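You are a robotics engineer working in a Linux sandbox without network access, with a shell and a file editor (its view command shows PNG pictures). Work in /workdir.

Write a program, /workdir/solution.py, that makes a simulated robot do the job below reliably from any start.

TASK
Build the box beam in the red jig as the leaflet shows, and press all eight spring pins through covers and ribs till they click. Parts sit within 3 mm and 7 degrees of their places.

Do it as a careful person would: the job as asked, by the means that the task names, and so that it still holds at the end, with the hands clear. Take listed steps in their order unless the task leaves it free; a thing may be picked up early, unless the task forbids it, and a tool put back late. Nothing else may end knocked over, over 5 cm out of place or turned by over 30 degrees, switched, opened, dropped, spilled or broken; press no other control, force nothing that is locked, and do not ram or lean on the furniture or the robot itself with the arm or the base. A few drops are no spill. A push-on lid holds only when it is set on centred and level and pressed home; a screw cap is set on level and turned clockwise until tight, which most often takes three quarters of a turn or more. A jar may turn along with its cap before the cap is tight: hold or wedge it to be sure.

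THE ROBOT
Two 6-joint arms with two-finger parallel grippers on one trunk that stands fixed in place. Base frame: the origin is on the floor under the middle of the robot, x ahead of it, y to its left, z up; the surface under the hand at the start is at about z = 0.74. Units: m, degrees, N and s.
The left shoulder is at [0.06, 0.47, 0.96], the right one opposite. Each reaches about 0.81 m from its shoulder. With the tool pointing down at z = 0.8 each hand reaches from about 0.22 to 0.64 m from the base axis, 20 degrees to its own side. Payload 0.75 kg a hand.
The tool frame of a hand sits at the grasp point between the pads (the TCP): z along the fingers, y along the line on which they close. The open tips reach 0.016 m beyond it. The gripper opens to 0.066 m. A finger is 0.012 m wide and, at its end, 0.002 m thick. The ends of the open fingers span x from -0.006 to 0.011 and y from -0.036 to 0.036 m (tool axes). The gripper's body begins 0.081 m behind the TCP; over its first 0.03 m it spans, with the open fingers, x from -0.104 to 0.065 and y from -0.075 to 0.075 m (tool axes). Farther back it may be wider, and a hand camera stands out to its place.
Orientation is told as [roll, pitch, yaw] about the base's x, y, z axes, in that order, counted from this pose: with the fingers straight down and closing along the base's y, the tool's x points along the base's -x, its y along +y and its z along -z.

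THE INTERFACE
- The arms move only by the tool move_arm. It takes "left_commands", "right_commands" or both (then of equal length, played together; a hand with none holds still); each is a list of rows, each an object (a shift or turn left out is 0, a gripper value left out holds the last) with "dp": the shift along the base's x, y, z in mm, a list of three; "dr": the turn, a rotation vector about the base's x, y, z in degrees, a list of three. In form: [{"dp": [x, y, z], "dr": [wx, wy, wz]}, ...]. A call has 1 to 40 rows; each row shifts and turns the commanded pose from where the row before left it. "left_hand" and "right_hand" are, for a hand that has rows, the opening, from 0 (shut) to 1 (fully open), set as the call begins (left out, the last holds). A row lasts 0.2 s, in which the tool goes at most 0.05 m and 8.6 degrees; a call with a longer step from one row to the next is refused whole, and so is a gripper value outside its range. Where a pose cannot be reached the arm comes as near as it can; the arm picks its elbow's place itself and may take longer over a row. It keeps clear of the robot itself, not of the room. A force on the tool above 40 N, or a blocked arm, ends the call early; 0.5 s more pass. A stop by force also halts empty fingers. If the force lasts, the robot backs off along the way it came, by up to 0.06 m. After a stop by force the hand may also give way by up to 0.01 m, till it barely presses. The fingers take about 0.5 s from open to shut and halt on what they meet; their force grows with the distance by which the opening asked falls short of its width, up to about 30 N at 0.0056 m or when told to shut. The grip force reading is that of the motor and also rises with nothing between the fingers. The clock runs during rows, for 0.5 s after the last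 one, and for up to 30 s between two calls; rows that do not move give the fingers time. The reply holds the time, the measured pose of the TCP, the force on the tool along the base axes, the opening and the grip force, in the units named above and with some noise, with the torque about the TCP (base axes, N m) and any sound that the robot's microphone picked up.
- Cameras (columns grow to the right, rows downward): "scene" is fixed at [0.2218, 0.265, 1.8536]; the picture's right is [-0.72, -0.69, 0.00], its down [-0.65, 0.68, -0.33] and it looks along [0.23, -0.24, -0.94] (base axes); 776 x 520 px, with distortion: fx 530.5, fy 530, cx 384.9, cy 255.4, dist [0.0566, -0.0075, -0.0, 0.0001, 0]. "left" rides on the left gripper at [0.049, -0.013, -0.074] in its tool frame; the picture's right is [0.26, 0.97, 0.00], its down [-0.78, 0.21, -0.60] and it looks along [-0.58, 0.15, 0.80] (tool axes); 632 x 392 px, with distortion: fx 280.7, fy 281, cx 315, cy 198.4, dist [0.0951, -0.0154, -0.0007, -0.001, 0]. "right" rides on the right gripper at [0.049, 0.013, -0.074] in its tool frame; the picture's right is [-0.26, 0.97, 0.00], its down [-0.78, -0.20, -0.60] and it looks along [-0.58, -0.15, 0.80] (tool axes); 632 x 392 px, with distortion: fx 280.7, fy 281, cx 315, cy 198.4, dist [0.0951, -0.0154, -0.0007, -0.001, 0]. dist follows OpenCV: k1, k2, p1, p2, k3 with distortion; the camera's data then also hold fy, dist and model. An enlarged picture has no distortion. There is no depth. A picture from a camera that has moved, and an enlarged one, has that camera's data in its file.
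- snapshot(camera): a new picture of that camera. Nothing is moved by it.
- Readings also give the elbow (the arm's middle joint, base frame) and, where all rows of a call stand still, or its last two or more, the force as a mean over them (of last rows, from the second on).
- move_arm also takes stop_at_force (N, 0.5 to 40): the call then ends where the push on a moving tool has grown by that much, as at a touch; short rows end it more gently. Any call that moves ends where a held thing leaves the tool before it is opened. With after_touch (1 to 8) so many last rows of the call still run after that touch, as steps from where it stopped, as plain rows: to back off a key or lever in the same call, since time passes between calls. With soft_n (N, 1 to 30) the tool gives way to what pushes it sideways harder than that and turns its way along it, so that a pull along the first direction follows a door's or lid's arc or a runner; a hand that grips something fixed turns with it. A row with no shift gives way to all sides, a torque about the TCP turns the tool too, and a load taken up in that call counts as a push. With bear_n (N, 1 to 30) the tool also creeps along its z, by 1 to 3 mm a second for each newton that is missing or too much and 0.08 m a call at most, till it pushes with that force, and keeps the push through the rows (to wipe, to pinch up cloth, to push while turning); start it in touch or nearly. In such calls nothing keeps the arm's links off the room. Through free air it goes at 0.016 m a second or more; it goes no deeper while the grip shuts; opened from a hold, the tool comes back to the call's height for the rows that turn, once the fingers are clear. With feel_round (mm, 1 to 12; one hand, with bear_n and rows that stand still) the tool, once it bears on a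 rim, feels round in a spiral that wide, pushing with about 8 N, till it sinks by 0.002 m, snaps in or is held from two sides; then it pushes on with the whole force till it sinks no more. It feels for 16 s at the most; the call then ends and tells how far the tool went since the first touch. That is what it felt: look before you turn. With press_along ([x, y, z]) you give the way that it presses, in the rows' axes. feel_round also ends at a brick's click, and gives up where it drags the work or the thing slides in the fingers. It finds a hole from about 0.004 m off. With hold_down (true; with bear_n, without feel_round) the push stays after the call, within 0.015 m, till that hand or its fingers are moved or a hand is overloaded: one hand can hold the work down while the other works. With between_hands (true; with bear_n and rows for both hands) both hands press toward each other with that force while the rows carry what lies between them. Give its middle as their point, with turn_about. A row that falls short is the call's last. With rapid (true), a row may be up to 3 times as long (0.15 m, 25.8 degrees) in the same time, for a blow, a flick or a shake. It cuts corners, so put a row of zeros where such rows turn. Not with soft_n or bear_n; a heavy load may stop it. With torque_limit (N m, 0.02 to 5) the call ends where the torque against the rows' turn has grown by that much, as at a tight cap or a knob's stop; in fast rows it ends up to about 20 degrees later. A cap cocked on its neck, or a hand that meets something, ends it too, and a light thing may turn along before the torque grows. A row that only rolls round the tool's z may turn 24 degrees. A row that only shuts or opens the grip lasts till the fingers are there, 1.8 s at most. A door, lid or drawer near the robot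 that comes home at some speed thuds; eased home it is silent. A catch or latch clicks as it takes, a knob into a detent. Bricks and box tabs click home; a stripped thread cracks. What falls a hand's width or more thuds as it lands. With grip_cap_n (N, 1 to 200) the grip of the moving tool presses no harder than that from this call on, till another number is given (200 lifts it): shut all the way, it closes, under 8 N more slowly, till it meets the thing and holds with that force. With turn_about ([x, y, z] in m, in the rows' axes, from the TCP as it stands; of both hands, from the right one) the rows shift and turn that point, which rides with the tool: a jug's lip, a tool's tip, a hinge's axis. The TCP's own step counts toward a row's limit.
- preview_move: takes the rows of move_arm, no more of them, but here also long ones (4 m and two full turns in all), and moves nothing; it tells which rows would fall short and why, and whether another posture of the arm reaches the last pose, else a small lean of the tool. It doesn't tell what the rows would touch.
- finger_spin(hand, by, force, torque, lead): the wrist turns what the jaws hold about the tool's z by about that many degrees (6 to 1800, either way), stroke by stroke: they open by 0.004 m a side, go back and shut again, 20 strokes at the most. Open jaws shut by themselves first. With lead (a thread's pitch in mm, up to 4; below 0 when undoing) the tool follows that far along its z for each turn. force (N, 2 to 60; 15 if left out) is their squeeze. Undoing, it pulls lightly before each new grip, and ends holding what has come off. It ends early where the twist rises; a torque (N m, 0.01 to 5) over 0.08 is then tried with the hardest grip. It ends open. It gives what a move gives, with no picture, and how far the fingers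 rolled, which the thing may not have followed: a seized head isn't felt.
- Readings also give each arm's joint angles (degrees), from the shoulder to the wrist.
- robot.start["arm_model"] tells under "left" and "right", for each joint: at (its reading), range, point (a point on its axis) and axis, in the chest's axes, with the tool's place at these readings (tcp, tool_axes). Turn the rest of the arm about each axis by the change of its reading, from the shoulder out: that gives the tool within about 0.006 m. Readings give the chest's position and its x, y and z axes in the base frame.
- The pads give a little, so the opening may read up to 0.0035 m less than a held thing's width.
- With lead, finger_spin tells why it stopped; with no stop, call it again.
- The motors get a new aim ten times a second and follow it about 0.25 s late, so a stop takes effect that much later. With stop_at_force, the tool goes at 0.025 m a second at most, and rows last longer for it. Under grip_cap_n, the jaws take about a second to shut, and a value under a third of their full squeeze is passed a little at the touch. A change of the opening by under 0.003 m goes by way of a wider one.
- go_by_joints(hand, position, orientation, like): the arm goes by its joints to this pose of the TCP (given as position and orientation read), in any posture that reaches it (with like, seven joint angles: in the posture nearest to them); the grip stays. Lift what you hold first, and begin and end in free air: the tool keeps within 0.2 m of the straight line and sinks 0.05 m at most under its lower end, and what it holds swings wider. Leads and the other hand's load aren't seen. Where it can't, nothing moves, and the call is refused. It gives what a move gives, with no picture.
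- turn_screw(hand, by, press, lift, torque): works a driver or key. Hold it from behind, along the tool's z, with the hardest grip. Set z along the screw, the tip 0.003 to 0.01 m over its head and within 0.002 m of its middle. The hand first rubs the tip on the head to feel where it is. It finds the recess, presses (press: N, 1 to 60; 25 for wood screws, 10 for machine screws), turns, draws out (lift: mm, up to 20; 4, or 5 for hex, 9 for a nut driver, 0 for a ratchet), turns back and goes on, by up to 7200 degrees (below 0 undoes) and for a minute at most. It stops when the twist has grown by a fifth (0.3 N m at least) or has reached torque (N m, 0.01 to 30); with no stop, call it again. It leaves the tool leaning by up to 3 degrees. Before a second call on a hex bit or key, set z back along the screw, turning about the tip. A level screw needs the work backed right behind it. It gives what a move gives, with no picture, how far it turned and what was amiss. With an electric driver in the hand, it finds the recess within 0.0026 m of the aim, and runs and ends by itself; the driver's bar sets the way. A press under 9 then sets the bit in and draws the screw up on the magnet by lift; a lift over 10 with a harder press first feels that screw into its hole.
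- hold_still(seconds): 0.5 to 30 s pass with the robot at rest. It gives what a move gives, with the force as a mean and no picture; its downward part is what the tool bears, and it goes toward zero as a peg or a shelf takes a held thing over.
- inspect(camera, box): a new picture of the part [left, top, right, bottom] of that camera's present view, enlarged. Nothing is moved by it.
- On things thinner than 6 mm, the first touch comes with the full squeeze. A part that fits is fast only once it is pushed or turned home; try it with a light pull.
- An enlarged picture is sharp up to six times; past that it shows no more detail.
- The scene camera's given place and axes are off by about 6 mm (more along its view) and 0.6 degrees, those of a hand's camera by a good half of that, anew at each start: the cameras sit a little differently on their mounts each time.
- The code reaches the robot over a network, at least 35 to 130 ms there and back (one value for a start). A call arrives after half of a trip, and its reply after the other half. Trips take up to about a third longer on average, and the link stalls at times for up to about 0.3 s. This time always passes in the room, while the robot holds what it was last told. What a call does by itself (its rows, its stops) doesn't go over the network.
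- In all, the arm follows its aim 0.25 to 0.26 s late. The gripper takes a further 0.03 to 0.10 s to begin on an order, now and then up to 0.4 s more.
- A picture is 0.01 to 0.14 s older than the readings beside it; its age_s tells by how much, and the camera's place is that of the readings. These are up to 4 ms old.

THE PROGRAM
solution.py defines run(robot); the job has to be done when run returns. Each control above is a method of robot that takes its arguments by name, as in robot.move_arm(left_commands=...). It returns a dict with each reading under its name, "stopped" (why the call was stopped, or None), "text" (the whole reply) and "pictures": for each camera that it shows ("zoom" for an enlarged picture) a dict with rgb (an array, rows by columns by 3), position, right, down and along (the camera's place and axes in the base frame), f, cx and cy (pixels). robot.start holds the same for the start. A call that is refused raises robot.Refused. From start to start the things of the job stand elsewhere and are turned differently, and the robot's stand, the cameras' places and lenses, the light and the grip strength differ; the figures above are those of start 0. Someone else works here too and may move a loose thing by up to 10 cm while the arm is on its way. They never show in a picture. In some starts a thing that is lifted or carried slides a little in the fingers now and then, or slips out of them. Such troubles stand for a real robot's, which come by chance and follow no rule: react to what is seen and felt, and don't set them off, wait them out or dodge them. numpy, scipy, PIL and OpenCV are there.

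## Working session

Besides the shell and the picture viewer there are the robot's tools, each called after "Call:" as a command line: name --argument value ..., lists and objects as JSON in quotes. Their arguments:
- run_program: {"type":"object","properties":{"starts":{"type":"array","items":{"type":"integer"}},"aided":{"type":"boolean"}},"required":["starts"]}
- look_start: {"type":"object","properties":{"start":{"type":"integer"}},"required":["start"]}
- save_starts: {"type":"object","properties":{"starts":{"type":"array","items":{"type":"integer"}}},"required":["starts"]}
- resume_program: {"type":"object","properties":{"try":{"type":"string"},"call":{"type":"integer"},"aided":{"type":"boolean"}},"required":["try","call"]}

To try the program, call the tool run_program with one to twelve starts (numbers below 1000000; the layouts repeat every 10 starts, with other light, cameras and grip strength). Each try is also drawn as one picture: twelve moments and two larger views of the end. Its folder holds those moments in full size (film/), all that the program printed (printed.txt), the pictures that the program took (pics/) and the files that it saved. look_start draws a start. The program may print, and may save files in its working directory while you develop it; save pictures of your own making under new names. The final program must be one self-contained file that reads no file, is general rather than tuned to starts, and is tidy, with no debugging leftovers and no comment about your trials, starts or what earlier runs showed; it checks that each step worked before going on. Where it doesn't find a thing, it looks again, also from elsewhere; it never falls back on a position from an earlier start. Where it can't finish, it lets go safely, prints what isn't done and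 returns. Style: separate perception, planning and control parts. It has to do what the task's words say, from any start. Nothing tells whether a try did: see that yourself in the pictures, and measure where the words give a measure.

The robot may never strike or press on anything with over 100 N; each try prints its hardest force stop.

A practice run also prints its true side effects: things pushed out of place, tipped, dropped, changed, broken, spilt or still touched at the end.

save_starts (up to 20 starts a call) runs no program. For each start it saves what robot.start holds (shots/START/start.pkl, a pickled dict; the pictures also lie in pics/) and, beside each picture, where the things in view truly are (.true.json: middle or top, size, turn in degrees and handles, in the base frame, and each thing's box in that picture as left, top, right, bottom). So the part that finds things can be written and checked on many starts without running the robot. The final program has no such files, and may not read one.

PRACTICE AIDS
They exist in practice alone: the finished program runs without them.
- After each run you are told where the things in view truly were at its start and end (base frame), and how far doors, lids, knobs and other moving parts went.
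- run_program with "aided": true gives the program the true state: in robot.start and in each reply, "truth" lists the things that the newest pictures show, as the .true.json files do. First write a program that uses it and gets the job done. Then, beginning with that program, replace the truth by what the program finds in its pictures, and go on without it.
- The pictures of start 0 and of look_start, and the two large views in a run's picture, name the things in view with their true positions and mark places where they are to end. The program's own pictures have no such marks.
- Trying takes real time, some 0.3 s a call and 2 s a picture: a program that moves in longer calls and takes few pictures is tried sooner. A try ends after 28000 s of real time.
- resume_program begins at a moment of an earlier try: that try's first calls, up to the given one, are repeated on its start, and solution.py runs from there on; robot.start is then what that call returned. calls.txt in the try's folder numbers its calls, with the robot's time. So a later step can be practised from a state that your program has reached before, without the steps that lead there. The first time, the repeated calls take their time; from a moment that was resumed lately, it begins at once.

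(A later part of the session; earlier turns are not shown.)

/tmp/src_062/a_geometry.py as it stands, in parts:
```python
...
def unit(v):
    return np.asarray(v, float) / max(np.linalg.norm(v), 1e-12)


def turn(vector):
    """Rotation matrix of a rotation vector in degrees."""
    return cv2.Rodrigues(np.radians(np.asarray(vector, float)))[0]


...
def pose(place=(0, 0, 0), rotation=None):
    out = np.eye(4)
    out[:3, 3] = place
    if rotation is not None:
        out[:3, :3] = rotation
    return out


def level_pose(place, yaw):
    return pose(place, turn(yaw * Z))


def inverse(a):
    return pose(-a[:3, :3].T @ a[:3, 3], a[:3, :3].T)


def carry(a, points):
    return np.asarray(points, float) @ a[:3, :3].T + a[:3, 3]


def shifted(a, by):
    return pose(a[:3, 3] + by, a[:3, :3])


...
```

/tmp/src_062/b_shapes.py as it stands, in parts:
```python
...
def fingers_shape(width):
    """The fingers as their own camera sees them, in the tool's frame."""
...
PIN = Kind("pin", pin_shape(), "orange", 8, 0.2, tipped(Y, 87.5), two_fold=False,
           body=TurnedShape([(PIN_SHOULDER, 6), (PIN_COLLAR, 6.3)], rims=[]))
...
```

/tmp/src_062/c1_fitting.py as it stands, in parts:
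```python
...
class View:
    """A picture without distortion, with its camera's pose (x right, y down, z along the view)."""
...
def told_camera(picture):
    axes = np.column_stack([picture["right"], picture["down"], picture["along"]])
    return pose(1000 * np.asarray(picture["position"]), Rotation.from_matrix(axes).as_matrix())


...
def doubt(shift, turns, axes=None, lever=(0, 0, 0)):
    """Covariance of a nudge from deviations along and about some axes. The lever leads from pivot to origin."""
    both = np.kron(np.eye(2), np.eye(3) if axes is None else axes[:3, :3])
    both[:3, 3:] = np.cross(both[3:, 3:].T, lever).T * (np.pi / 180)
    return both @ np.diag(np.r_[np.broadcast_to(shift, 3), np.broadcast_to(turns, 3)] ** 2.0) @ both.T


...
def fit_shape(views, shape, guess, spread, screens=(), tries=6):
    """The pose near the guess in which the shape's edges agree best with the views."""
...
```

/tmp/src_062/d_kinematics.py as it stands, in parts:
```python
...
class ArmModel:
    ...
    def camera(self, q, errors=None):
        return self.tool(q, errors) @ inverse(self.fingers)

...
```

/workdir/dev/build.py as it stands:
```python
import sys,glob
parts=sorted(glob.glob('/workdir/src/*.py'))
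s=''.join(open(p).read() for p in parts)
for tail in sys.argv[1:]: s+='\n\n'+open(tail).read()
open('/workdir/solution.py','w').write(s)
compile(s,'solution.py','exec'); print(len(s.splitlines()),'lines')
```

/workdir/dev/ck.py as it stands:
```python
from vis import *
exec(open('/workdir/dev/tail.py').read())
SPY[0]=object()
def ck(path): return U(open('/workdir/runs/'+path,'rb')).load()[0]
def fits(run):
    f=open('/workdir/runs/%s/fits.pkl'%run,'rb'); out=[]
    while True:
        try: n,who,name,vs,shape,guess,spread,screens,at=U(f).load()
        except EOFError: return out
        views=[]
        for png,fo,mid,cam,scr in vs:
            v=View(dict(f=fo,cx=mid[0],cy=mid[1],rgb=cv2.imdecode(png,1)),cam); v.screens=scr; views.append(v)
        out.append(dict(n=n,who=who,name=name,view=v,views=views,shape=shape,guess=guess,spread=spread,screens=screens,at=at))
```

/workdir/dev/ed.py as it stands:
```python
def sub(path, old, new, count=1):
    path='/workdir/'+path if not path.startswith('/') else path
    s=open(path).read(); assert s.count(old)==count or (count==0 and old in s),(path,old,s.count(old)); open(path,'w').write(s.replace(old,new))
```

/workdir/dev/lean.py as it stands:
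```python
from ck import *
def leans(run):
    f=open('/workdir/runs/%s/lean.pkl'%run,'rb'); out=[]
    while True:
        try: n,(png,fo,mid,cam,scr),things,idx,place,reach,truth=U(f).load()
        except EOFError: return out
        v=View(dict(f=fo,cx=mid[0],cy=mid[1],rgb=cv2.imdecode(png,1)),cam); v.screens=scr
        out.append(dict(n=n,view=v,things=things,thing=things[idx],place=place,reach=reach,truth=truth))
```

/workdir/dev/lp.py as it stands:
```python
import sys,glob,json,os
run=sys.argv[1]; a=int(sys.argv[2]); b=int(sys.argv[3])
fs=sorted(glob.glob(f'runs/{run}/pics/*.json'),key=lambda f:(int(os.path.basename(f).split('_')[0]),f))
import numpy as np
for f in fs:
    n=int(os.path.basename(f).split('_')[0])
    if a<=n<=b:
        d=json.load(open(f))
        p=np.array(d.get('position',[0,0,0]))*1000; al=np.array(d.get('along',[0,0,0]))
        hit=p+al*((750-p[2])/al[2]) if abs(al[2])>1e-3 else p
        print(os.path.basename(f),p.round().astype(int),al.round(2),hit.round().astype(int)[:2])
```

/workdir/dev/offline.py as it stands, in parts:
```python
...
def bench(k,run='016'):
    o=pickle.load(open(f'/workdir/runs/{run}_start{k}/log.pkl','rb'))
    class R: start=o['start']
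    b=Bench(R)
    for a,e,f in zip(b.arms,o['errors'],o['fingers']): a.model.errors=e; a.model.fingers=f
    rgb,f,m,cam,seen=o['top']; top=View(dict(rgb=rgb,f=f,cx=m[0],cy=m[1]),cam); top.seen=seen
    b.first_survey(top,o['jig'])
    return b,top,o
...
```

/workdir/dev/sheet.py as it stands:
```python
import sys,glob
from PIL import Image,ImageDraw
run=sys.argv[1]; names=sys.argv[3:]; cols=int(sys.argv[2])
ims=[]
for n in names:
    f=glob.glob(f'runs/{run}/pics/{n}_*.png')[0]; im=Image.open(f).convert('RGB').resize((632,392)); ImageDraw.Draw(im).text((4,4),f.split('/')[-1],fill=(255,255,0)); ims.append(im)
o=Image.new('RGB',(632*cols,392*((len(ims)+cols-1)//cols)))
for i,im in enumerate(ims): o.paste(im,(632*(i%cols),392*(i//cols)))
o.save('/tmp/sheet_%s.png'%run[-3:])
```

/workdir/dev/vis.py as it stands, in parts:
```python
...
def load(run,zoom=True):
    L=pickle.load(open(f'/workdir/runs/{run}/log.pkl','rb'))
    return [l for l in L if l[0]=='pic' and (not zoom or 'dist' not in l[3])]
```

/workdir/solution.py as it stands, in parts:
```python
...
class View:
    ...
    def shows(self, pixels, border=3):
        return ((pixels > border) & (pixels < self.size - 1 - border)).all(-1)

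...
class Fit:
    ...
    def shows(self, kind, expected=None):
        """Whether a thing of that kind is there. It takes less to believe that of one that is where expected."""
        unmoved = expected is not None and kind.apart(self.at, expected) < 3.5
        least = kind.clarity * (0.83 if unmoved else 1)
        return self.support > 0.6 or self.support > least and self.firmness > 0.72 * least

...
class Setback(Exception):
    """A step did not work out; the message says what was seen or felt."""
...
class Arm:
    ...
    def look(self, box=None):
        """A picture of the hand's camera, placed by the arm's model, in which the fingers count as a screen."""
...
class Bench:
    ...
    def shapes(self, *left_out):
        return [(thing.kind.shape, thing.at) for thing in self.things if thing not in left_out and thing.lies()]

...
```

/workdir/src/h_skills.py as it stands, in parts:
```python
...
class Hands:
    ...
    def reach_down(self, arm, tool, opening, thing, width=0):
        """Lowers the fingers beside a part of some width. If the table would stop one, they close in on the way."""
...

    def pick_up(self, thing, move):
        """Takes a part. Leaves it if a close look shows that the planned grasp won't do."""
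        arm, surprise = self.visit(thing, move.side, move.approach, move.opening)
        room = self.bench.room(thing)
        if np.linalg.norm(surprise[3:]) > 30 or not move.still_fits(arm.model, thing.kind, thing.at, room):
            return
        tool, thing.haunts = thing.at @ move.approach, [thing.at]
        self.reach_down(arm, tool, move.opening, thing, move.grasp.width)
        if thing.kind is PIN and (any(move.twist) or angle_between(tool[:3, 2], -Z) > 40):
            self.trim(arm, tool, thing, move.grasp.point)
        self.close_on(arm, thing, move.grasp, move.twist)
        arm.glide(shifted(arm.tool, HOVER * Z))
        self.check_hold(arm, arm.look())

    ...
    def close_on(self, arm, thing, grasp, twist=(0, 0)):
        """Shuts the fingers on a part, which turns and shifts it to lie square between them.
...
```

Call:
run_program --starts '[180,187,650,657,660,667,670,677]' --aided true

```text
start 180: the program crashed; ended at 307 s after 134 calls; force stops 0; side effects: none; picture: runs/062_start180/film.png
truly, at the start (base frame, m): notched channel middle [0.418, 0.064, 0.763], turned -90.0 degrees; flanged rib middle [0.489, 0.151, 0.759], turned -4.0 degrees; flanged rib middle [0.442, 0.263, 0.759], turned -121.0 degrees; flanged rib middle [0.501, 0.557, 0.759], turned -164.0 degrees; flanged rib middle [0.336, 0.299, 0.759], turned 74.0 degrees; baffle plate middle [0.595, 0.43, 0.779], turned -90.0 degrees; baffle plate middle [0.595, 0.39, 0.779], turned -90.0 degrees; baffle plate middle [0.595, 0.35, 0.779], turned -90.0 degrees; hat cover middle [0.352, -0.183, 0.748], turned -13.0 degrees; hat cover middle [0.468, -0.162, 0.748], turned -97.0 degrees; spring pin middle [0.413, -0.269, 0.746], turned -16.0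 degrees; spring pin middle [0.327, 0.208, 0.746], turned 57.0 degrees; spring pin middle [0.601, -0.31, 0.746], turned 121.0 degrees; spring pin middle [0.369, -0.1, 0.746], turned -81.0 degrees; spring pin middle [0.478, -0.28, 0.746], turned -67.0 degrees; spring pin middle [0.474, 0.043, 0.746], turned 170.0 degrees
truly, at the end (base frame, m): notched channel middle [0.418, 0.064, 0.763], turned -90.0 degrees; flanged rib middle [0.489, 0.151, 0.759], turned -4.0 degrees; flanged rib middle [0.442, 0.263, 0.759], turned -121.0 degrees; flanged rib middle [0.501, 0.557, 0.759], turned -164.0 degrees; flanged rib middle [0.336, 0.299, 0.759], turned 74.0 degrees; baffle plate middle [0.595, 0.43, 0.779], turned -90.0 degrees; baffle plate middle [0.595, 0.39, 0.779], turned -90.0 degrees; baffle plate middle [0.595, 0.35, 0.779], turned -90.0 degrees; hat cover middle [0.352, -0.183, 0.748], turned -13.0 degrees; hat cover middle [0.468, -0.162, 0.748], turned -97.0 degrees; spring pin middle [0.413, -0.269, 0.746], turned -16.0 degrees; spring pin middle [0.327, 0.208, 0.746], turned 57.0 degrees; spring pin middle [0.601, -0.31, 0.746], turned 121.0 degrees; spring pin middle [0.369, -0.1, 0.746], turned -81.0 degrees; spring pin middle [0.478, -0.28, 0.746], turned -67.0 degrees; spring pin middle [0.474, 0.043, 0.746], turned 170.0 degrees
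TRIM at [650.  57. 747.] pt 32.0 tilt 41 ax -0.44 sup 0.52 True aside [-0.7  2.2 -1.8] arm [-0.8 -0.9 -0.5] total [-1.6  1.3 -2.3]
TRIM  after sup 0.51 True aside [-0.6  2.3 -1.7] arm [-0.4 -3.6 -0.7] total [-1.  -1.3 -2.4]
CLOSED pin 13.4 [-36  14]
Traceback (most recent call last):
  File "solution.py", line 3112, in run
    if not job.fill(goal):
           ~~~~~~~~^^^^^^
  File "solution.py", line 3084, in fill
    step()
    ~~~~^^
  File "solution.py", line 3059, in advance
    if not self.take(things):
           ~~~~~~~~~^^^^^^^^
  File "solution.py", line 3022, in take
    self.hands.pick_up(thing, move)
    ~~~~~~~~~~~~~~~~~~^^^^^^^^^^^^^
  File "solution.py", line 3146, in pu
    s.bench.survey(); raise RuntimeError('early end')
                      ^^^^^^^^^^^^^^^^^^^^^^^^^^^^^^^
RuntimeError: early end

start 187: the program crashed; ended at 196 s after 82 calls; force stops 0; side effects: none; picture: runs/062_start187/film.png
truly, at the start (base frame, m): notched channel middle [0.375, -0.029, 0.763], turned -98.0 degrees; flanged rib middle [0.527, 0.137, 0.759], turned 7.0 degrees; flanged rib middle [0.565, 0.305, 0.759], turned -76.0 degrees; flanged rib middle [0.511, 0.253, 0.759], turned -78.0 degrees; flanged rib middle [0.431, 0.302, 0.759], turned -103.0 degrees; baffle plate middle [0.595, 0.23, 0.779], turned -90.0 degrees; baffle plate middle [0.595, 0.19, 0.779], turned -90.0 degrees; baffle plate middle [0.595, 0.15, 0.779], turned -90.0 degrees; hat cover middle [0.382, -0.383, 0.748], turned -84.0 degrees; hat cover middle [0.457, -0.34, 0.748], turned -86.0 degrees; spring pin middle [0.366, -0.258, 0.746], turned 22.0 degrees; spring pin middle [0.479, -0.065, 0.749], turned -92.0 degrees; spring pin middle [0.319, -0.203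, 0.746], turned 7.0 degrees; spring pin middle [0.529, -0.278, 0.746], turned -114.0 degrees; spring pin middle [0.627, -0.214, 0.748], turned -85.0 degrees; spring pin middle [0.78, -0.43, 0.746], turned 29.0 degrees
truly, at the end (base frame, m): notched channel middle [0.375, -0.029, 0.763], turned -98.0 degrees; flanged rib middle [0.527, 0.137, 0.759], turned 7.0 degrees; flanged rib middle [0.565, 0.305, 0.759], turned -76.0 degrees; flanged rib middle [0.511, 0.253, 0.759], turned -78.0 degrees; flanged rib middle [0.431, 0.302, 0.759], turned -103.0 degrees; baffle plate middle [0.595, 0.23, 0.779], turned -90.0 degrees; baffle plate middle [0.595, 0.19, 0.779], turned -90.0 degrees; baffle plate middle [0.595, 0.15, 0.779], turned -90.0 degrees; hat cover middle [0.382, -0.383, 0.748], turned -84.0 degrees; hat cover middle [0.457, -0.34, 0.748], turned -86.0 degrees; spring pin middle [0.366, -0.258, 0.746], turned 22.0 degrees; spring pin middle [0.479, -0.065, 0.749], turned -92.0 degrees; spring pin middle [0.319, -0.203, 0.746], turned 7.0 degrees; spring pin middle [0.529, -0.278, 0.746], turned -114.0 degrees; spring pin middle [0.627, -0.214, 0.748], turned -85.0 degrees; spring pin middle [0.83, -0.388, 0.746], turned -130.0 degrees
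TRIM at [ 785. -429.  746.] pt 20.0 tilt 51 ax 0.48 sup 0.20 False aside [-5.   9.2  2.1] arm [-0.8 -3.3 -2.2] total [-5.8  5.9 -0.1]
TRIM  after sup 0.20 False aside [-5.1  9.   2.4] arm [-0.8 -3.3 -2.2] total [-5.9  5.7  0.3]
CLOSED pin 18.8 [24 26]
the fingers shut to 0 mm on the pin
Traceback (most recent call last):
  File "solution.py", line 3112, in run
    if not job.fill(goal):
           ~~~~~~~~^^^^^^
  File "solution.py", line 3084, in fill
    step()
    ~~~~^^
  File "solution.py", line 3059, in advance
    if not self.take(things):
           ~~~~~~~~~^^^^^^^^
  File "solution.py", line 3022, in take
    self.hands.pick_up(thing, move)
    ~~~~~~~~~~~~~~~~~~^^^^^^^^^^^^^
  File "solution.py", line 3146, in pu
    s.bench.survey(); raise RuntimeError('early end')
                      ^^^^^^^^^^^^^^^^^^^^^^^^^^^^^^^
RuntimeError: early end

start 650: the program crashed; ended at 325 s after 149 calls; force stops 0; side effects: none; picture: runs/062_start650/film.png
truly, at the start (base frame, m): notched channel middle [0.418, 0.064, 0.763], turned -90.0 degrees; flanged rib middle [0.489, 0.151, 0.759], turned -4.0 degrees; flanged rib middle [0.442, 0.263, 0.759], turned -121.0 degrees; flanged rib middle [0.501, 0.557, 0.759], turned -164.0 degrees; flanged rib middle [0.336, 0.299, 0.759], turned 74.0 degrees; baffle plate middle [0.595, 0.43, 0.779], turned -90.0 degrees; baffle plate middle [0.595, 0.39, 0.779], turned -90.0 degrees; baffle plate middle [0.595, 0.35, 0.779], turned -90.0 degrees; hat cover middle [0.352, -0.183, 0.748], turned -13.0 degrees; hat cover middle [0.468, -0.162, 0.748], turned -97.0 degrees; spring pin middle [0.413, -0.269, 0.746], turned -16.0 degrees; spring pin middle [0.327, 0.208, 0.746], turned 57.0 degrees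; spring pin middle [0.601, -0.31, 0.746], turned 121.0 degrees; spring pin middle [0.369, -0.1, 0.746], turned -81.0 degrees; spring pin middle [0.478, -0.28, 0.746], turned -67.0 degrees; spring pin middle [0.474, 0.043, 0.746], turned 170.0 degrees
truly, at the end (base frame, m): notched channel middle [0.418, 0.064, 0.763], turned -90.0 degrees; flanged rib middle [0.489, 0.151, 0.759], turned -4.0 degrees; flanged rib middle [0.442, 0.263, 0.759], turned -121.0 degrees; flanged rib middle [0.501, 0.557, 0.759], turned -164.0 degrees; flanged rib middle [0.336, 0.299, 0.759], turned 74.0 degrees; baffle plate middle [0.595, 0.43, 0.779], turned -90.0 degrees; baffle plate middle [0.595, 0.39, 0.779], turned -90.0 degrees; baffle plate middle [0.595, 0.35, 0.779], turned -90.0 degrees; hat cover middle [0.352, -0.183, 0.748], turned -13.0 degrees; hat cover middle [0.468, -0.162, 0.748], turned -97.0 degrees; spring pin middle [0.413, -0.269, 0.746], turned -16.0 degrees; spring pin middle [0.327, 0.208, 0.746], turned 57.0 degrees; spring pin middle [0.601, -0.31, 0.746], turned 121.0 degrees; spring pin middle [0.369, -0.1, 0.746], turned -81.0 degrees; spring pin middle [0.478, -0.28, 0.746], turned -67.0 degrees; spring pin middle [0.474, 0.043, 0.746], turned 170.0 degrees
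TRIM at [653.  55. 746.] pt 38.0 tilt 44 ax -0.6 sup 0.44 True aside [-1.5  0.6 -0.3] arm [-0.6 -0.1  0.4] total [-2.2  0.5  0.1]
TRIM  after sup 0.44 True aside [-1.4  0.5 -0. ] arm [-0.7 -0.3  0.2] total [-2.   0.3  0.2]
CLOSED pin 13.0 [-36   0]
Traceback (most recent call last):
  File "solution.py", line 3112, in run
    if not job.fill(goal):
           ~~~~~~~~^^^^^^
  File "solution.py", line 3084, in fill
    step()
    ~~~~^^
  File "solution.py", line 3059, in advance
    if not self.take(things):
           ~~~~~~~~~^^^^^^^^
  File "solution.py", line 3022, in take
    self.hands.pick_up(thing, move)
    ~~~~~~~~~~~~~~~~~~^^^^^^^^^^^^^
  File "solution.py", line 3146, in pu
    s.bench.survey(); raise RuntimeError('early end')
                      ^^^^^^^^^^^^^^^^^^^^^^^^^^^^^^^
RuntimeError: early end

start 657: the program crashed; ended at 142 s after 54 calls; force stops 0; side effects: none; picture: runs/062_start657/film.png
truly, at the start (base frame, m): notched channel middle [0.375, -0.029, 0.763], turned -98.0 degrees; flanged rib middle [0.527, 0.137, 0.759], turned 7.0 degrees; flanged rib middle [0.565, 0.305, 0.759], turned -76.0 degrees; flanged rib middle [0.511, 0.253, 0.759], turned -78.0 degrees; flanged rib middle [0.431, 0.302, 0.759], turned -103.0 degrees; baffle plate middle [0.595, 0.23, 0.779], turned -90.0 degrees; baffle plate middle [0.595, 0.19, 0.779], turned -90.0 degrees; baffle plate middle [0.595, 0.15, 0.779], turned -90.0 degrees; hat cover middle [0.382, -0.383, 0.748], turned -84.0 degrees; hat cover middle [0.457, -0.34, 0.748], turned -86.0 degrees; spring pin middle [0.366, -0.258, 0.746], turned 22.0 degrees; spring pin middle [0.479, -0.065, 0.749], turned -92.0 degrees; spring pin middle [0.319, -0.203,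 0.746], turned 7.0 degrees; spring pin middle [0.529, -0.278, 0.746], turned -114.0 degrees; spring pin middle [0.627, -0.214, 0.748], turned -85.0 degrees; spring pin middle [0.78, -0.43, 0.746], turned 29.0 degrees
truly, at the end (base frame, m): notched channel middle [0.375, -0.029, 0.763], turned -98.0 degrees; flanged rib middle [0.527, 0.137, 0.759], turned 7.0 degrees; flanged rib middle [0.565, 0.305, 0.759], turned -76.0 degrees; flanged rib middle [0.511, 0.253, 0.759], turned -78.0 degrees; flanged rib middle [0.431, 0.302, 0.759], turned -103.0 degrees; baffle plate middle [0.595, 0.23, 0.779], turned -90.0 degrees; baffle plate middle [0.595, 0.19, 0.779], turned -90.0 degrees; baffle plate middle [0.595, 0.15, 0.779], turned -90.0 degrees; hat cover middle [0.382, -0.383, 0.748], turned -84.0 degrees; hat cover middle [0.457, -0.34, 0.748], turned -86.0 degrees; spring pin middle [0.366, -0.258, 0.746], turned 22.0 degrees; spring pin middle [0.479, -0.065, 0.749], turned -92.0 degrees; spring pin middle [0.319, -0.203, 0.746], turned 7.0 degrees; spring pin middle [0.529, -0.278, 0.746], turned -114.0 degrees; spring pin middle [0.627, -0.214, 0.748], turned -85.0 degrees; spring pin middle [0.78, -0.43, 0.746], turned 29.0 degrees
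Traceback (most recent call last):
  File "solution.py", line 3112, in run
    if not job.fill(goal):
           ~~~~~~~~^^^^^^
  File "solution.py", line 3084, in fill
    step()
    ~~~~^^
  File "solution.py", line 3059, in advance
    if not self.take(things):
           ~~~~~~~~~^^^^^^^^
  File "solution.py", line 3022, in take
    self.hands.pick_up(thing, move)
    ~~~~~~~~~~~~~~~~~~^^^^^^^^^^^^^
  File "solution.py", line 3146, in pu
    s.bench.survey(); raise RuntimeError('early end')
                      ^^^^^^^^^^^^^^^^^^^^^^^^^^^^^^^
RuntimeError: early end

start 660: the program crashed; ended at 298 s after 132 calls; force stops 0; side effects: none; picture: runs/062_start660/film.png
truly, at the start (base frame, m): notched channel middle [0.418, 0.064, 0.763], turned -90.0 degrees; flanged rib middle [0.489, 0.151, 0.759], turned -4.0 degrees; flanged rib middle [0.442, 0.263, 0.759], turned -121.0 degrees; flanged rib middle [0.501, 0.557, 0.759], turned -164.0 degrees; flanged rib middle [0.336, 0.299, 0.759], turned 74.0 degrees; baffle plate middle [0.595, 0.43, 0.779], turned -90.0 degrees; baffle plate middle [0.595, 0.39, 0.779], turned -90.0 degrees; baffle plate middle [0.595, 0.35, 0.779], turned -90.0 degrees; hat cover middle [0.352, -0.183, 0.748], turned -13.0 degrees; hat cover middle [0.468, -0.162, 0.748], turned -97.0 degrees; spring pin middle [0.413, -0.269, 0.746], turned -16.0 degrees; spring pin middle [0.327, 0.208, 0.746], turned 57.0 degrees; spring pin middle [0.601, -0.31, 0.746], turned 121.0 degrees; spring pin middle [0.369, -0.1, 0.746], turned -81.0 degrees; spring pin middle [0.478, -0.28, 0.746], turned -67.0 degrees; spring pin middle [0.474, 0.043, 0.746], turned 170.0 degrees
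truly, at the end (base frame, m): notched channel middle [0.418, 0.064, 0.763], turned -90.0 degrees; flanged rib middle [0.489, 0.151, 0.759], turned -4.0 degrees; flanged rib middle [0.442, 0.263, 0.759], turned -121.0 degrees; flanged rib middle [0.501, 0.557, 0.759], turned -164.0 degrees; flanged rib middle [0.336, 0.299, 0.759], turned 74.0 degrees; baffle plate middle [0.595, 0.43, 0.779], turned -90.0 degrees; baffle plate middle [0.595, 0.39, 0.779], turned -90.0 degrees; baffle plate middle [0.595, 0.35, 0.779], turned -90.0 degrees; hat cover middle [0.352, -0.183, 0.748], turned -13.0 degrees; hat cover middle [0.468, -0.162, 0.748], turned -97.0 degrees; spring pin middle [0.413, -0.269, 0.746], turned -16.0 degrees; spring pin middle [0.327, 0.208, 0.746], turned 57.0 degrees; spring pin middle [0.601, -0.31, 0.746], turned 121.0 degrees; spring pin middle [0.369, -0.1, 0.746], turned -81.0 degrees; spring pin middle [0.478, -0.28, 0.746], turned -67.0 degrees; spring pin middle [0.474, 0.043, 0.746], turned 170.0 degrees
TRIM at [650.  59. 746.] pt 32.0 tilt 41 ax -0.44 sup 0.49 True aside [-0.5  1.7 -1.1] arm [-2.2 -2.1 -0.9] total [-2.7 -0.4 -1.9]
TRIM  after sup 0.48 True aside [-0.3  0.5  1.1] arm [-2.3 -2.3 -0.8] total [-2.6 -1.8  0.3]
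CLOSED pin 13.4 [-36  14]
Traceback (most recent call last):
  File "solution.py", line 3112, in run
    if not job.fill(goal):
           ~~~~~~~~^^^^^^
  File "solution.py", line 3084, in fill
    step()
    ~~~~^^
  File "solution.py", line 3059, in advance
    if not self.take(things):
           ~~~~~~~~~^^^^^^^^
  File "solution.py", line 3022, in take
    self.hands.pick_up(thing, move)
    ~~~~~~~~~~~~~~~~~~^^^^^^^^^^^^^
  File "solution.py", line 3146, in pu
    s.bench.survey(); raise RuntimeError('early end')
                      ^^^^^^^^^^^^^^^^^^^^^^^^^^^^^^^
RuntimeError: early end

start 667: the program crashed; ended at 146 s after 57 calls; force stops 0; side effects: none; picture: runs/062_start667/film.png
truly, at the start (base frame, m): notched channel middle [0.375, -0.029, 0.763], turned -98.0 degrees; flanged rib middle [0.527, 0.137, 0.759], turned 7.0 degrees; flanged rib middle [0.565, 0.305, 0.759], turned -76.0 degrees; flanged rib middle [0.511, 0.253, 0.759], turned -78.0 degrees; flanged rib middle [0.431, 0.302, 0.759], turned -103.0 degrees; baffle plate middle [0.595, 0.23, 0.779], turned -90.0 degrees; baffle plate middle [0.595, 0.19, 0.779], turned -90.0 degrees; baffle plate middle [0.595, 0.15, 0.779], turned -90.0 degrees; hat cover middle [0.382, -0.383, 0.748], turned -84.0 degrees; hat cover middle [0.457, -0.34, 0.748], turned -86.0 degrees; spring pin middle [0.366, -0.258, 0.746], turned 22.0 degrees; spring pin middle [0.479, -0.065, 0.749], turned -92.0 degrees; spring pin middle [0.319, -0.203, 0.746], turned 7.0 degrees; spring pin middle [0.529, -0.278, 0.746], turned -114.0 degrees; spring pin middle [0.627, -0.214, 0.748], turned -85.0 degrees; spring pin middle [0.78, -0.43, 0.746], turned 29.0 degrees
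truly, at the end (base frame, m): notched channel middle [0.375, -0.029, 0.763], turned -98.0 degrees; flanged rib middle [0.527, 0.137, 0.759], turned 7.0 degrees; flanged rib middle [0.565, 0.305, 0.759], turned -76.0 degrees; flanged rib middle [0.511, 0.253, 0.759], turned -78.0 degrees; flanged rib middle [0.431, 0.302, 0.759], turned -103.0 degrees; baffle plate middle [0.595, 0.23, 0.779], turned -90.0 degrees; baffle plate middle [0.595, 0.19, 0.779], turned -90.0 degrees; baffle plate middle [0.595, 0.15, 0.779], turned -90.0 degrees; hat cover middle [0.382, -0.383, 0.748], turned -84.0 degrees; hat cover middle [0.457, -0.34, 0.748], turned -86.0 degrees; spring pin middle [0.366, -0.258, 0.746], turned 22.0 degrees; spring pin middle [0.479, -0.065, 0.749], turned -92.0 degrees; spring pin middle [0.319, -0.203, 0.746], turned 7.0 degrees; spring pin middle [0.529, -0.278, 0.746], turned -114.0 degrees; spring pin middle [0.627, -0.214, 0.748], turned -85.0 degrees; spring pin middle [0.78, -0.43, 0.746], turned 29.0 degrees
Traceback (most recent call last):
  File "solution.py", line 3112, in run
    if not job.fill(goal):
           ~~~~~~~~^^^^^^
  File "solution.py", line 3084, in fill
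    step()
    ~~~~^^
  File "solution.py", line 3059, in advance
    if not self.take(things):
           ~~~~~~~~~^^^^^^^^
  File "solution.py", line 3022, in take
    self.hands.pick_up(thing, move)
    ~~~~~~~~~~~~~~~~~~^^^^^^^^^^^^^
  File "solution.py", line 3146, in pu
    s.bench.survey(); raise RuntimeError('early end')
                      ^^^^^^^^^^^^^^^^^^^^^^^^^^^^^^^
RuntimeError: early end

start 670: the program crashed; ended at 304 s after 128 calls; force stops 0; side effects: none; picture: runs/062_start670/film.png
truly, at the start (base frame, m): notched channel middle [0.418, 0.064, 0.763], turned -90.0 degrees; flanged rib middle [0.489, 0.151, 0.759], turned -4.0 degrees; flanged rib middle [0.442, 0.263, 0.759], turned -121.0 degrees; flanged rib middle [0.501, 0.557, 0.759], turned -164.0 degrees; flanged rib middle [0.336, 0.299, 0.759], turned 74.0 degrees; baffle plate middle [0.595, 0.43, 0.779], turned -90.0 degrees; baffle plate middle [0.595, 0.39, 0.779], turned -90.0 degrees; baffle plate middle [0.595, 0.35, 0.779], turned -90.0 degrees; hat cover middle [0.352, -0.183, 0.748], turned -13.0 degrees; hat cover middle [0.468, -0.162, 0.748], turned -97.0 degrees; spring pin middle [0.413, -0.269, 0.746], turned -16.0 degrees; spring pin middle [0.327, 0.208, 0.746], turned 57.0 degrees; spring pin middle [0.601, -0.31, 0.746], turned 121.0 degrees; spring pin middle [0.369, -0.1, 0.746], turned -81.0 degrees; spring pin middle [0.478, -0.28, 0.746], turned -67.0 degrees; spring pin middle [0.474, 0.043, 0.746], turned 170.0 degrees
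truly, at the end (base frame, m): notched channel middle [0.418, 0.064, 0.763], turned -90.0 degrees; flanged rib middle [0.489, 0.151, 0.759], turned -4.0 degrees; flanged rib middle [0.442, 0.263, 0.759], turned -121.0 degrees; flanged rib middle [0.501, 0.557, 0.759], turned -164.0 degrees; flanged rib middle [0.336, 0.299, 0.759], turned 74.0 degrees; baffle plate middle [0.595, 0.43, 0.779], turned -90.0 degrees; baffle plate middle [0.595, 0.39, 0.779], turned -90.0 degrees; baffle plate middle [0.595, 0.35, 0.779], turned -90.0 degrees; hat cover middle [0.352, -0.183, 0.748], turned -13.0 degrees; hat cover middle [0.468, -0.162, 0.748], turned -97.0 degrees; spring pin middle [0.413, -0.269, 0.746], turned -16.0 degrees; spring pin middle [0.327, 0.208, 0.746], turned 57.0 degrees; spring pin middle [0.601, -0.31, 0.746], turned 121.0 degrees; spring pin middle [0.369, -0.1, 0.746], turned -81.0 degrees; spring pin middle [0.478, -0.28, 0.746], turned -67.0 degrees; spring pin middle [0.474, 0.043, 0.746], turned 170.0 degrees
TRIM at [650.  54. 746.] pt 29.0 tilt 46 ax -0.6 sup 0.49 True aside [-1.8  0.2 -0.6] arm [-0.2 -1.2 -0.4] total [-2. -1. -1.]
TRIM  after sup 0.49 True aside [-2.3  0.2 -0.6] arm [ 0.1 -1.5 -0.4] total [-2.2 -1.3 -1. ]
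CLOSED pin 12.7 [-24  14]
Traceback (most recent call last):
  File "solution.py", line 3112, in run
    if not job.fill(goal):
           ~~~~~~~~^^^^^^
  File "solution.py", line 3084, in fill
    step()
    ~~~~^^
  File "solution.py", line 3059, in advance
    if not self.take(things):
           ~~~~~~~~~^^^^^^^^
  File "solution.py", line 3022, in take
    self.hands.pick_up(thing, move)
    ~~~~~~~~~~~~~~~~~~^^^^^^^^^^^^^
  File "solution.py", line 3146, in pu
    s.bench.survey(); raise RuntimeError('early end')
                      ^^^^^^^^^^^^^^^^^^^^^^^^^^^^^^^
RuntimeError: early end

start 677: the program crashed; ended at 142 s after 50 calls; force stops 0; side effects: none; picture: runs/062_start677/film.png
truly, at the start (base frame, m): notched channel middle [0.375, -0.029, 0.763], turned -98.0 degrees; flanged rib middle [0.527, 0.137, 0.759], turned 7.0 degrees; flanged rib middle [0.565, 0.305, 0.759], turned -76.0 degrees; flanged rib middle [0.511, 0.253, 0.759], turned -78.0 degrees; flanged rib middle [0.431, 0.302, 0.759], turned -103.0 degrees; baffle plate middle [0.595, 0.23, 0.779], turned -90.0 degrees; baffle plate middle [0.595, 0.19, 0.779], turned -90.0 degrees; baffle plate middle [0.595, 0.15, 0.779], turned -90.0 degrees; hat cover middle [0.382, -0.383, 0.748], turned -84.0 degrees; hat cover middle [0.457, -0.34, 0.748], turned -86.0 degrees; spring pin middle [0.366, -0.258, 0.746], turned 22.0 degrees; spring pin middle [0.479, -0.065, 0.749], turned -92.0 degrees; spring pin middle [0.319, -0.203, 0.746], turned 7.0 degrees; spring pin middle [0.529, -0.278, 0.746], turned -114.0 degrees; spring pin middle [0.627, -0.214, 0.748], turned -85.0 degrees; spring pin middle [0.78, -0.43, 0.746], turned 29.0 degrees
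truly, at the end (base frame, m): notched channel middle [0.375, -0.029, 0.763], turned -98.0 degrees; flanged rib middle [0.527, 0.137, 0.759], turned 7.0 degrees; flanged rib middle [0.565, 0.305, 0.759], turned -76.0 degrees; flanged rib middle [0.511, 0.253, 0.759], turned -78.0 degrees; flanged rib middle [0.431, 0.302, 0.759], turned -103.0 degrees; baffle plate middle [0.595, 0.23, 0.779], turned -90.0 degrees; baffle plate middle [0.595, 0.19, 0.779], turned -90.0 degrees; baffle plate middle [0.595, 0.15, 0.779], turned -90.0 degrees; hat cover middle [0.382, -0.383, 0.748], turned -84.0 degrees; hat cover middle [0.457, -0.34, 0.748], turned -86.0 degrees; spring pin middle [0.366, -0.258, 0.746], turned 22.0 degrees; spring pin middle [0.479, -0.065, 0.749], turned -92.0 degrees; spring pin middle [0.319, -0.203, 0.746], turned 7.0 degrees; spring pin middle [0.529, -0.278, 0.746], turned -114.0 degrees; spring pin middle [0.627, -0.214, 0.748], turned -85.0 degrees; spring pin middle [0.78, -0.43, 0.746], turned 29.0 degrees
Traceback (most recent call last):
  File "solution.py", line 3112, in run
    if not job.fill(goal):
           ~~~~~~~~^^^^^^
  File "solution.py", line 3084, in fill
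    step()
    ~~~~^^
  File "solution.py", line 3059, in advance
    if not self.take(things):
           ~~~~~~~~~^^^^^^^^
  File "solution.py", line 3022, in take
    self.hands.pick_up(thing, move)
    ~~~~~~~~~~~~~~~~~~^^^^^^^^^^^^^
  File "solution.py", line 3146, in pu
    s.bench.survey(); raise RuntimeError('early end')
                      ^^^^^^^^^^^^^^^^^^^^^^^^^^^^^^^
RuntimeError: early end
```

```bash
cd /workdir; python3 dev/build.py; python3 dev/lp.py 062_start187 55 100 | grep -v zoom; python3 dev/sheet.py 062_start187 2 $(python3 dev/lp.py 062_start187 55 100 | grep -v zoom | head -4 | cut -c1-3); sed -n 44,62p runs/062_start187/calls.txt | tr '\n' ';'
```

```text
3118 lines
055_right.json [ 399 -220  926] [ 0.7   0.3  -0.65] [ 588 -137]
058_right.json [ 636 -177  953] [-0.38  0.16 -0.91] [ 551 -141]
065_right.json [ 683 -375  819] [ 0.7  -0.67 -0.25] [ 872 -556]
072_right.json [ 712 -382  784] [ 0.7  -0.67 -0.25] [ 808 -475]
073_right.json [ 712 -382  784] [ 0.7  -0.67 -0.25] [ 808 -475]
074_right.json [ 712 -382  784] [ 0.7  -0.67 -0.25] [ 808 -475]
44 128.9 s snapshot;45 137.9 s move_arm;46 139.9 s move_arm;47 160.3 s move_arm;48 163.4 s move_arm;49 163.6 s snapshot;50 166.9 s move_arm;51 168.0 s move_arm;52 169.0 s move_arm;53 170.1 s move_arm;54 171.3 s move_arm;55 171.5 s snapshot;56 171.7 s snapshot;57 171.9 s snapshot;58 173.6 s move_arm;59 174.7 s move_arm;60 176.9 s move_arm;61 185.6 s move_arm;62 188.4 s move_arm;
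```

View /tmp/sheet_187.png

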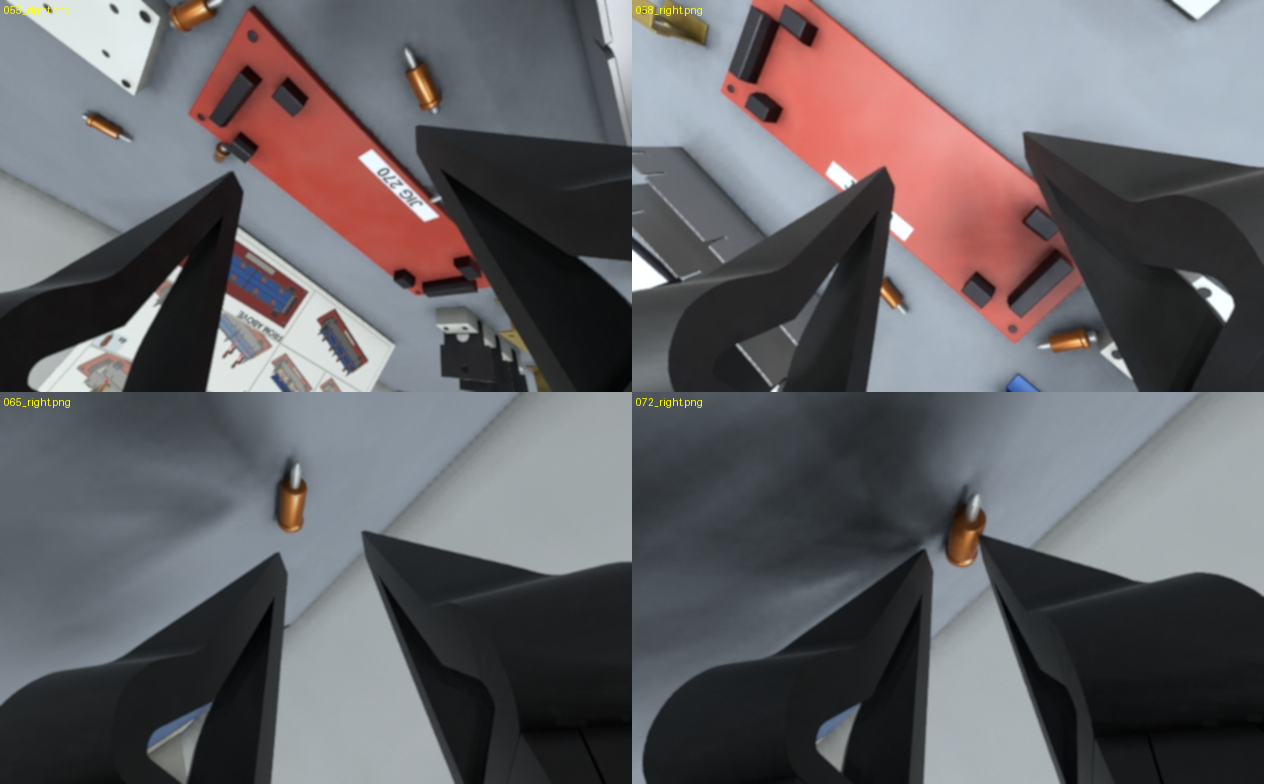

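```bash
cd /workdir; cat > dev/t187.py <<'E'
from lean import *
import json, glob
from PIL import Image
job=ck('058_start162/ck_738.pkl')
arm=[a for a in job.bench.arms if a.side=='right'][0]
def view(n,w):
    f=glob.glob(f'/workdir/runs/062_start187/pics/{n}_*.json')[0]
    p=json.load(open(f)); p['rgb']=np.array(Image.open(f[:-4]+'png').convert('RGB'))
    cam=told_camera(p); v=View(p,cam); tool=cam@arm.model.fingers
    v.screens=[(fingers_shape(w),tool)]
    return v,tool
for n,w,px in (('065',30,(292,108)),('072',19,(334,146))):
    v,tool=view(n,w)
    ray=v.camera[:3,:3]@unit(np.r_[(np.array(px)-v.middle)/v.f,1])
    out=[]
    for d in range(80,170,10):
        for yaw in (-75,-60,-45,-30):
            at=level_pose((0,0,0),yaw)@pose(rotation=turn(90*Y)); at=shifted(at,v.camera[:3,3]+d*ray-carry(at,25*Z))
            f=fit_shape([v],PIN.shape,at,doubt(3,(2,2,7),lever=at[:3,3]-carry(at,25*Z)))
            out.append((f.support,len(out),f))
    for s,_,f in sorted(out)[::-1][:4]:
        print(n,round(s,2),'range',round(np.linalg.norm(carry(f.at,20*Z)-v.camera[:3,3]),1),'pt',carry(f.at,20*Z).round(1),'in tool',carry(inverse(tool)@f.at,20*Z).round(1),'axis',f.at[:3,2].round(2))
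E
cd dev; timeout 100 python3 -u t187.py; grep -n "def resting_doubt" -A8 ../src/*.py | cut -d- -f3-
```

```text
065 0.57 range 147.3 pt [ 787.6 -445.3  742.2] in tool [ 8.4 -8.6 61.1] axis [ 0.38 -0.92  0.01]
065 0.57 range 155.3 pt [ 793.3 -449.2  738.2] in tool [ 6.  -9.8 68.7] axis [ 0.37 -0.93  0.02]
065 0.57 range 146.8 pt [ 787.3 -445.   742.4] in tool [ 8.6 -8.5 60.8] axis [ 0.4  -0.92  0.  ]
065 0.57 range 154.8 pt [ 793.  -448.9  738.4] in tool [ 6.2 -9.7 68.3] axis [ 0.39 -0.92  0.01]
072 0.46 range 114.8 pt [ 802.7 -439.5  743.5] in tool [ 2.3  9.  26. ] axis [ 0.46 -0.89  0.  ]
072 0.45 range 116.3 pt [ 803.9 -440.1  742.7] in tool [ 1.9  9.  27.5] axis [ 0.42 -0.91 -0.  ]
072 0.45 range 113.3 pt [ 801.6 -438.9  744.2] in tool [ 2.7  9.1 24.5] axis [ 0.48 -0.88 -0.  ]
072 0.43 range 107.6 pt [ 797.1 -436.   746.2] in tool [ 5.1  9.3 19.4] axis [ 0.5  -0.87 -0.02]
../src/c2_survey.py:143:def resting_doubt(kind, at, shift, yaw):
    """Doubt about a thing on the table. A pin may lean on something, so its height and slope are less sure."""
    if kind is not PIN:
        return doubt((shift, shift, 1.0), (0.5, 0.5, yaw))
    leaning = abs(PIN.middle(at)[2] - TABLE - 6.3) > 1.2
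    return doubt((shift, shift, 1 + 2 * leaning), (2 + 6 * leaning, 2 + 6 * leaning, yaw), lever=-22 * at[:3, 2])


def resting_guesses(view, mask, kind, pixel, reach, rests, most):
```

```bash
cd /workdir; cp /tmp/src_062/h_skills.py src/h_skills.py; python3 - <<'E'
import sys; sys.path.insert(0,'dev')
from ed import sub
sub('src/h_skills.py','''        self.reach_down(arm, tool, move.opening, thing, move.grasp.width)
        self.close_on(''','''        self.reach_down(arm, tool, move.opening, thing, move.grasp.width)
        if thing.kind is PIN and any(move.twist) and thing.failures < 3:
            self.check_between(arm, thing, move.grasp.point)
        self.close_on(''')
sub('src/h_skills.py','''    def pick_up(self, thing, move):''','''    def check_between(self, arm, pin, point):
        """Fingers that come askew may nudge a pin on their way down, and shutting them then would shoot it off."""
        spread = doubt(2.5, (0.4, 0.4, 3), lever=pin.at[:3, 3] - carry(pin.at, point))
        if not fit_shape([arm.look()], PIN.shape, pin.at, spread, self.bench.shapes(pin)).shows(PIN):
            raise Setback("the pin is not seen between the open fingers")

    def pick_up(self, thing, move):''')
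E
awk 'length>120' src/*.py; python3 dev/build.py; python3 -c "
import runpy; g=runpy.run_path('/workdir/solution.py'); print('run' in g, hasattr(g['Hands'],'check_between'), hasattr(g['Hands'],'trim'))"; diff /tmp/solution_061.py solution.py; tail -3 solution.py; cp solution.py /tmp/solution_063.py; rm -rf /tmp/src_063; cp -r src /tmp/src_063
```

```text
3113 lines
True True False
2571a2572,2577
>     def check_between(self, arm, pin, point):
>         """Fingers that come askew may nudge a pin on their way down, and shutting them then would shoot it off."""
>         spread = doubt(2.5, (0.4, 0.4, 3), lever=pin.at[:3, 3] - carry(pin.at, point))
>         if not fit_shape([arm.look()], PIN.shape, pin.at, spread, self.bench.shapes(pin)).shows(PIN):
>             raise Setback("the pin is not seen between the open fingers")
> 
2579a2586,2587
>         if thing.kind is PIN and any(move.twist) and thing.failures < 3:
>             self.check_between(arm, thing, move.grasp.point)
2855,2860c2863,2873
<         """Whether the held pin may be so deep in its hole that lifting it would pull the beam apart."""
<         try:
<             self.check_hold(arm, arm.look())
<         except Setback:
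<             return True
<         return sunk(arm.load.at, place)
---
>         """Whether the held pin may be so deep in its hole that lifting it would pull the beam apart.
> 
>         Such a pin stands upright. One that has swung in the fingers would fall on the cover if it were let go.
>         """
>         view, pin = arm.look(), arm.load
>         with contextlib.suppress(Setback):
>             self.check_hold(arm, view)
>             if not sunk(pin.at, place) or angle_between(pin.at[:3, 2], Z) < 12:
>                 return sunk(pin.at, place)
>         fit = fit_shape([view], PIN.shape, place, doubt(1.5, 2), self.bench.shapes())
>         return fit.shows(PIN) or not arm.holds_something()
    job.leave()
    missing = [goal.kind.name for goal in job.open_goals()]
    print("Not done: " + ", ".join(missing) if missing else "The beam is built and all eight pins are home.")
```

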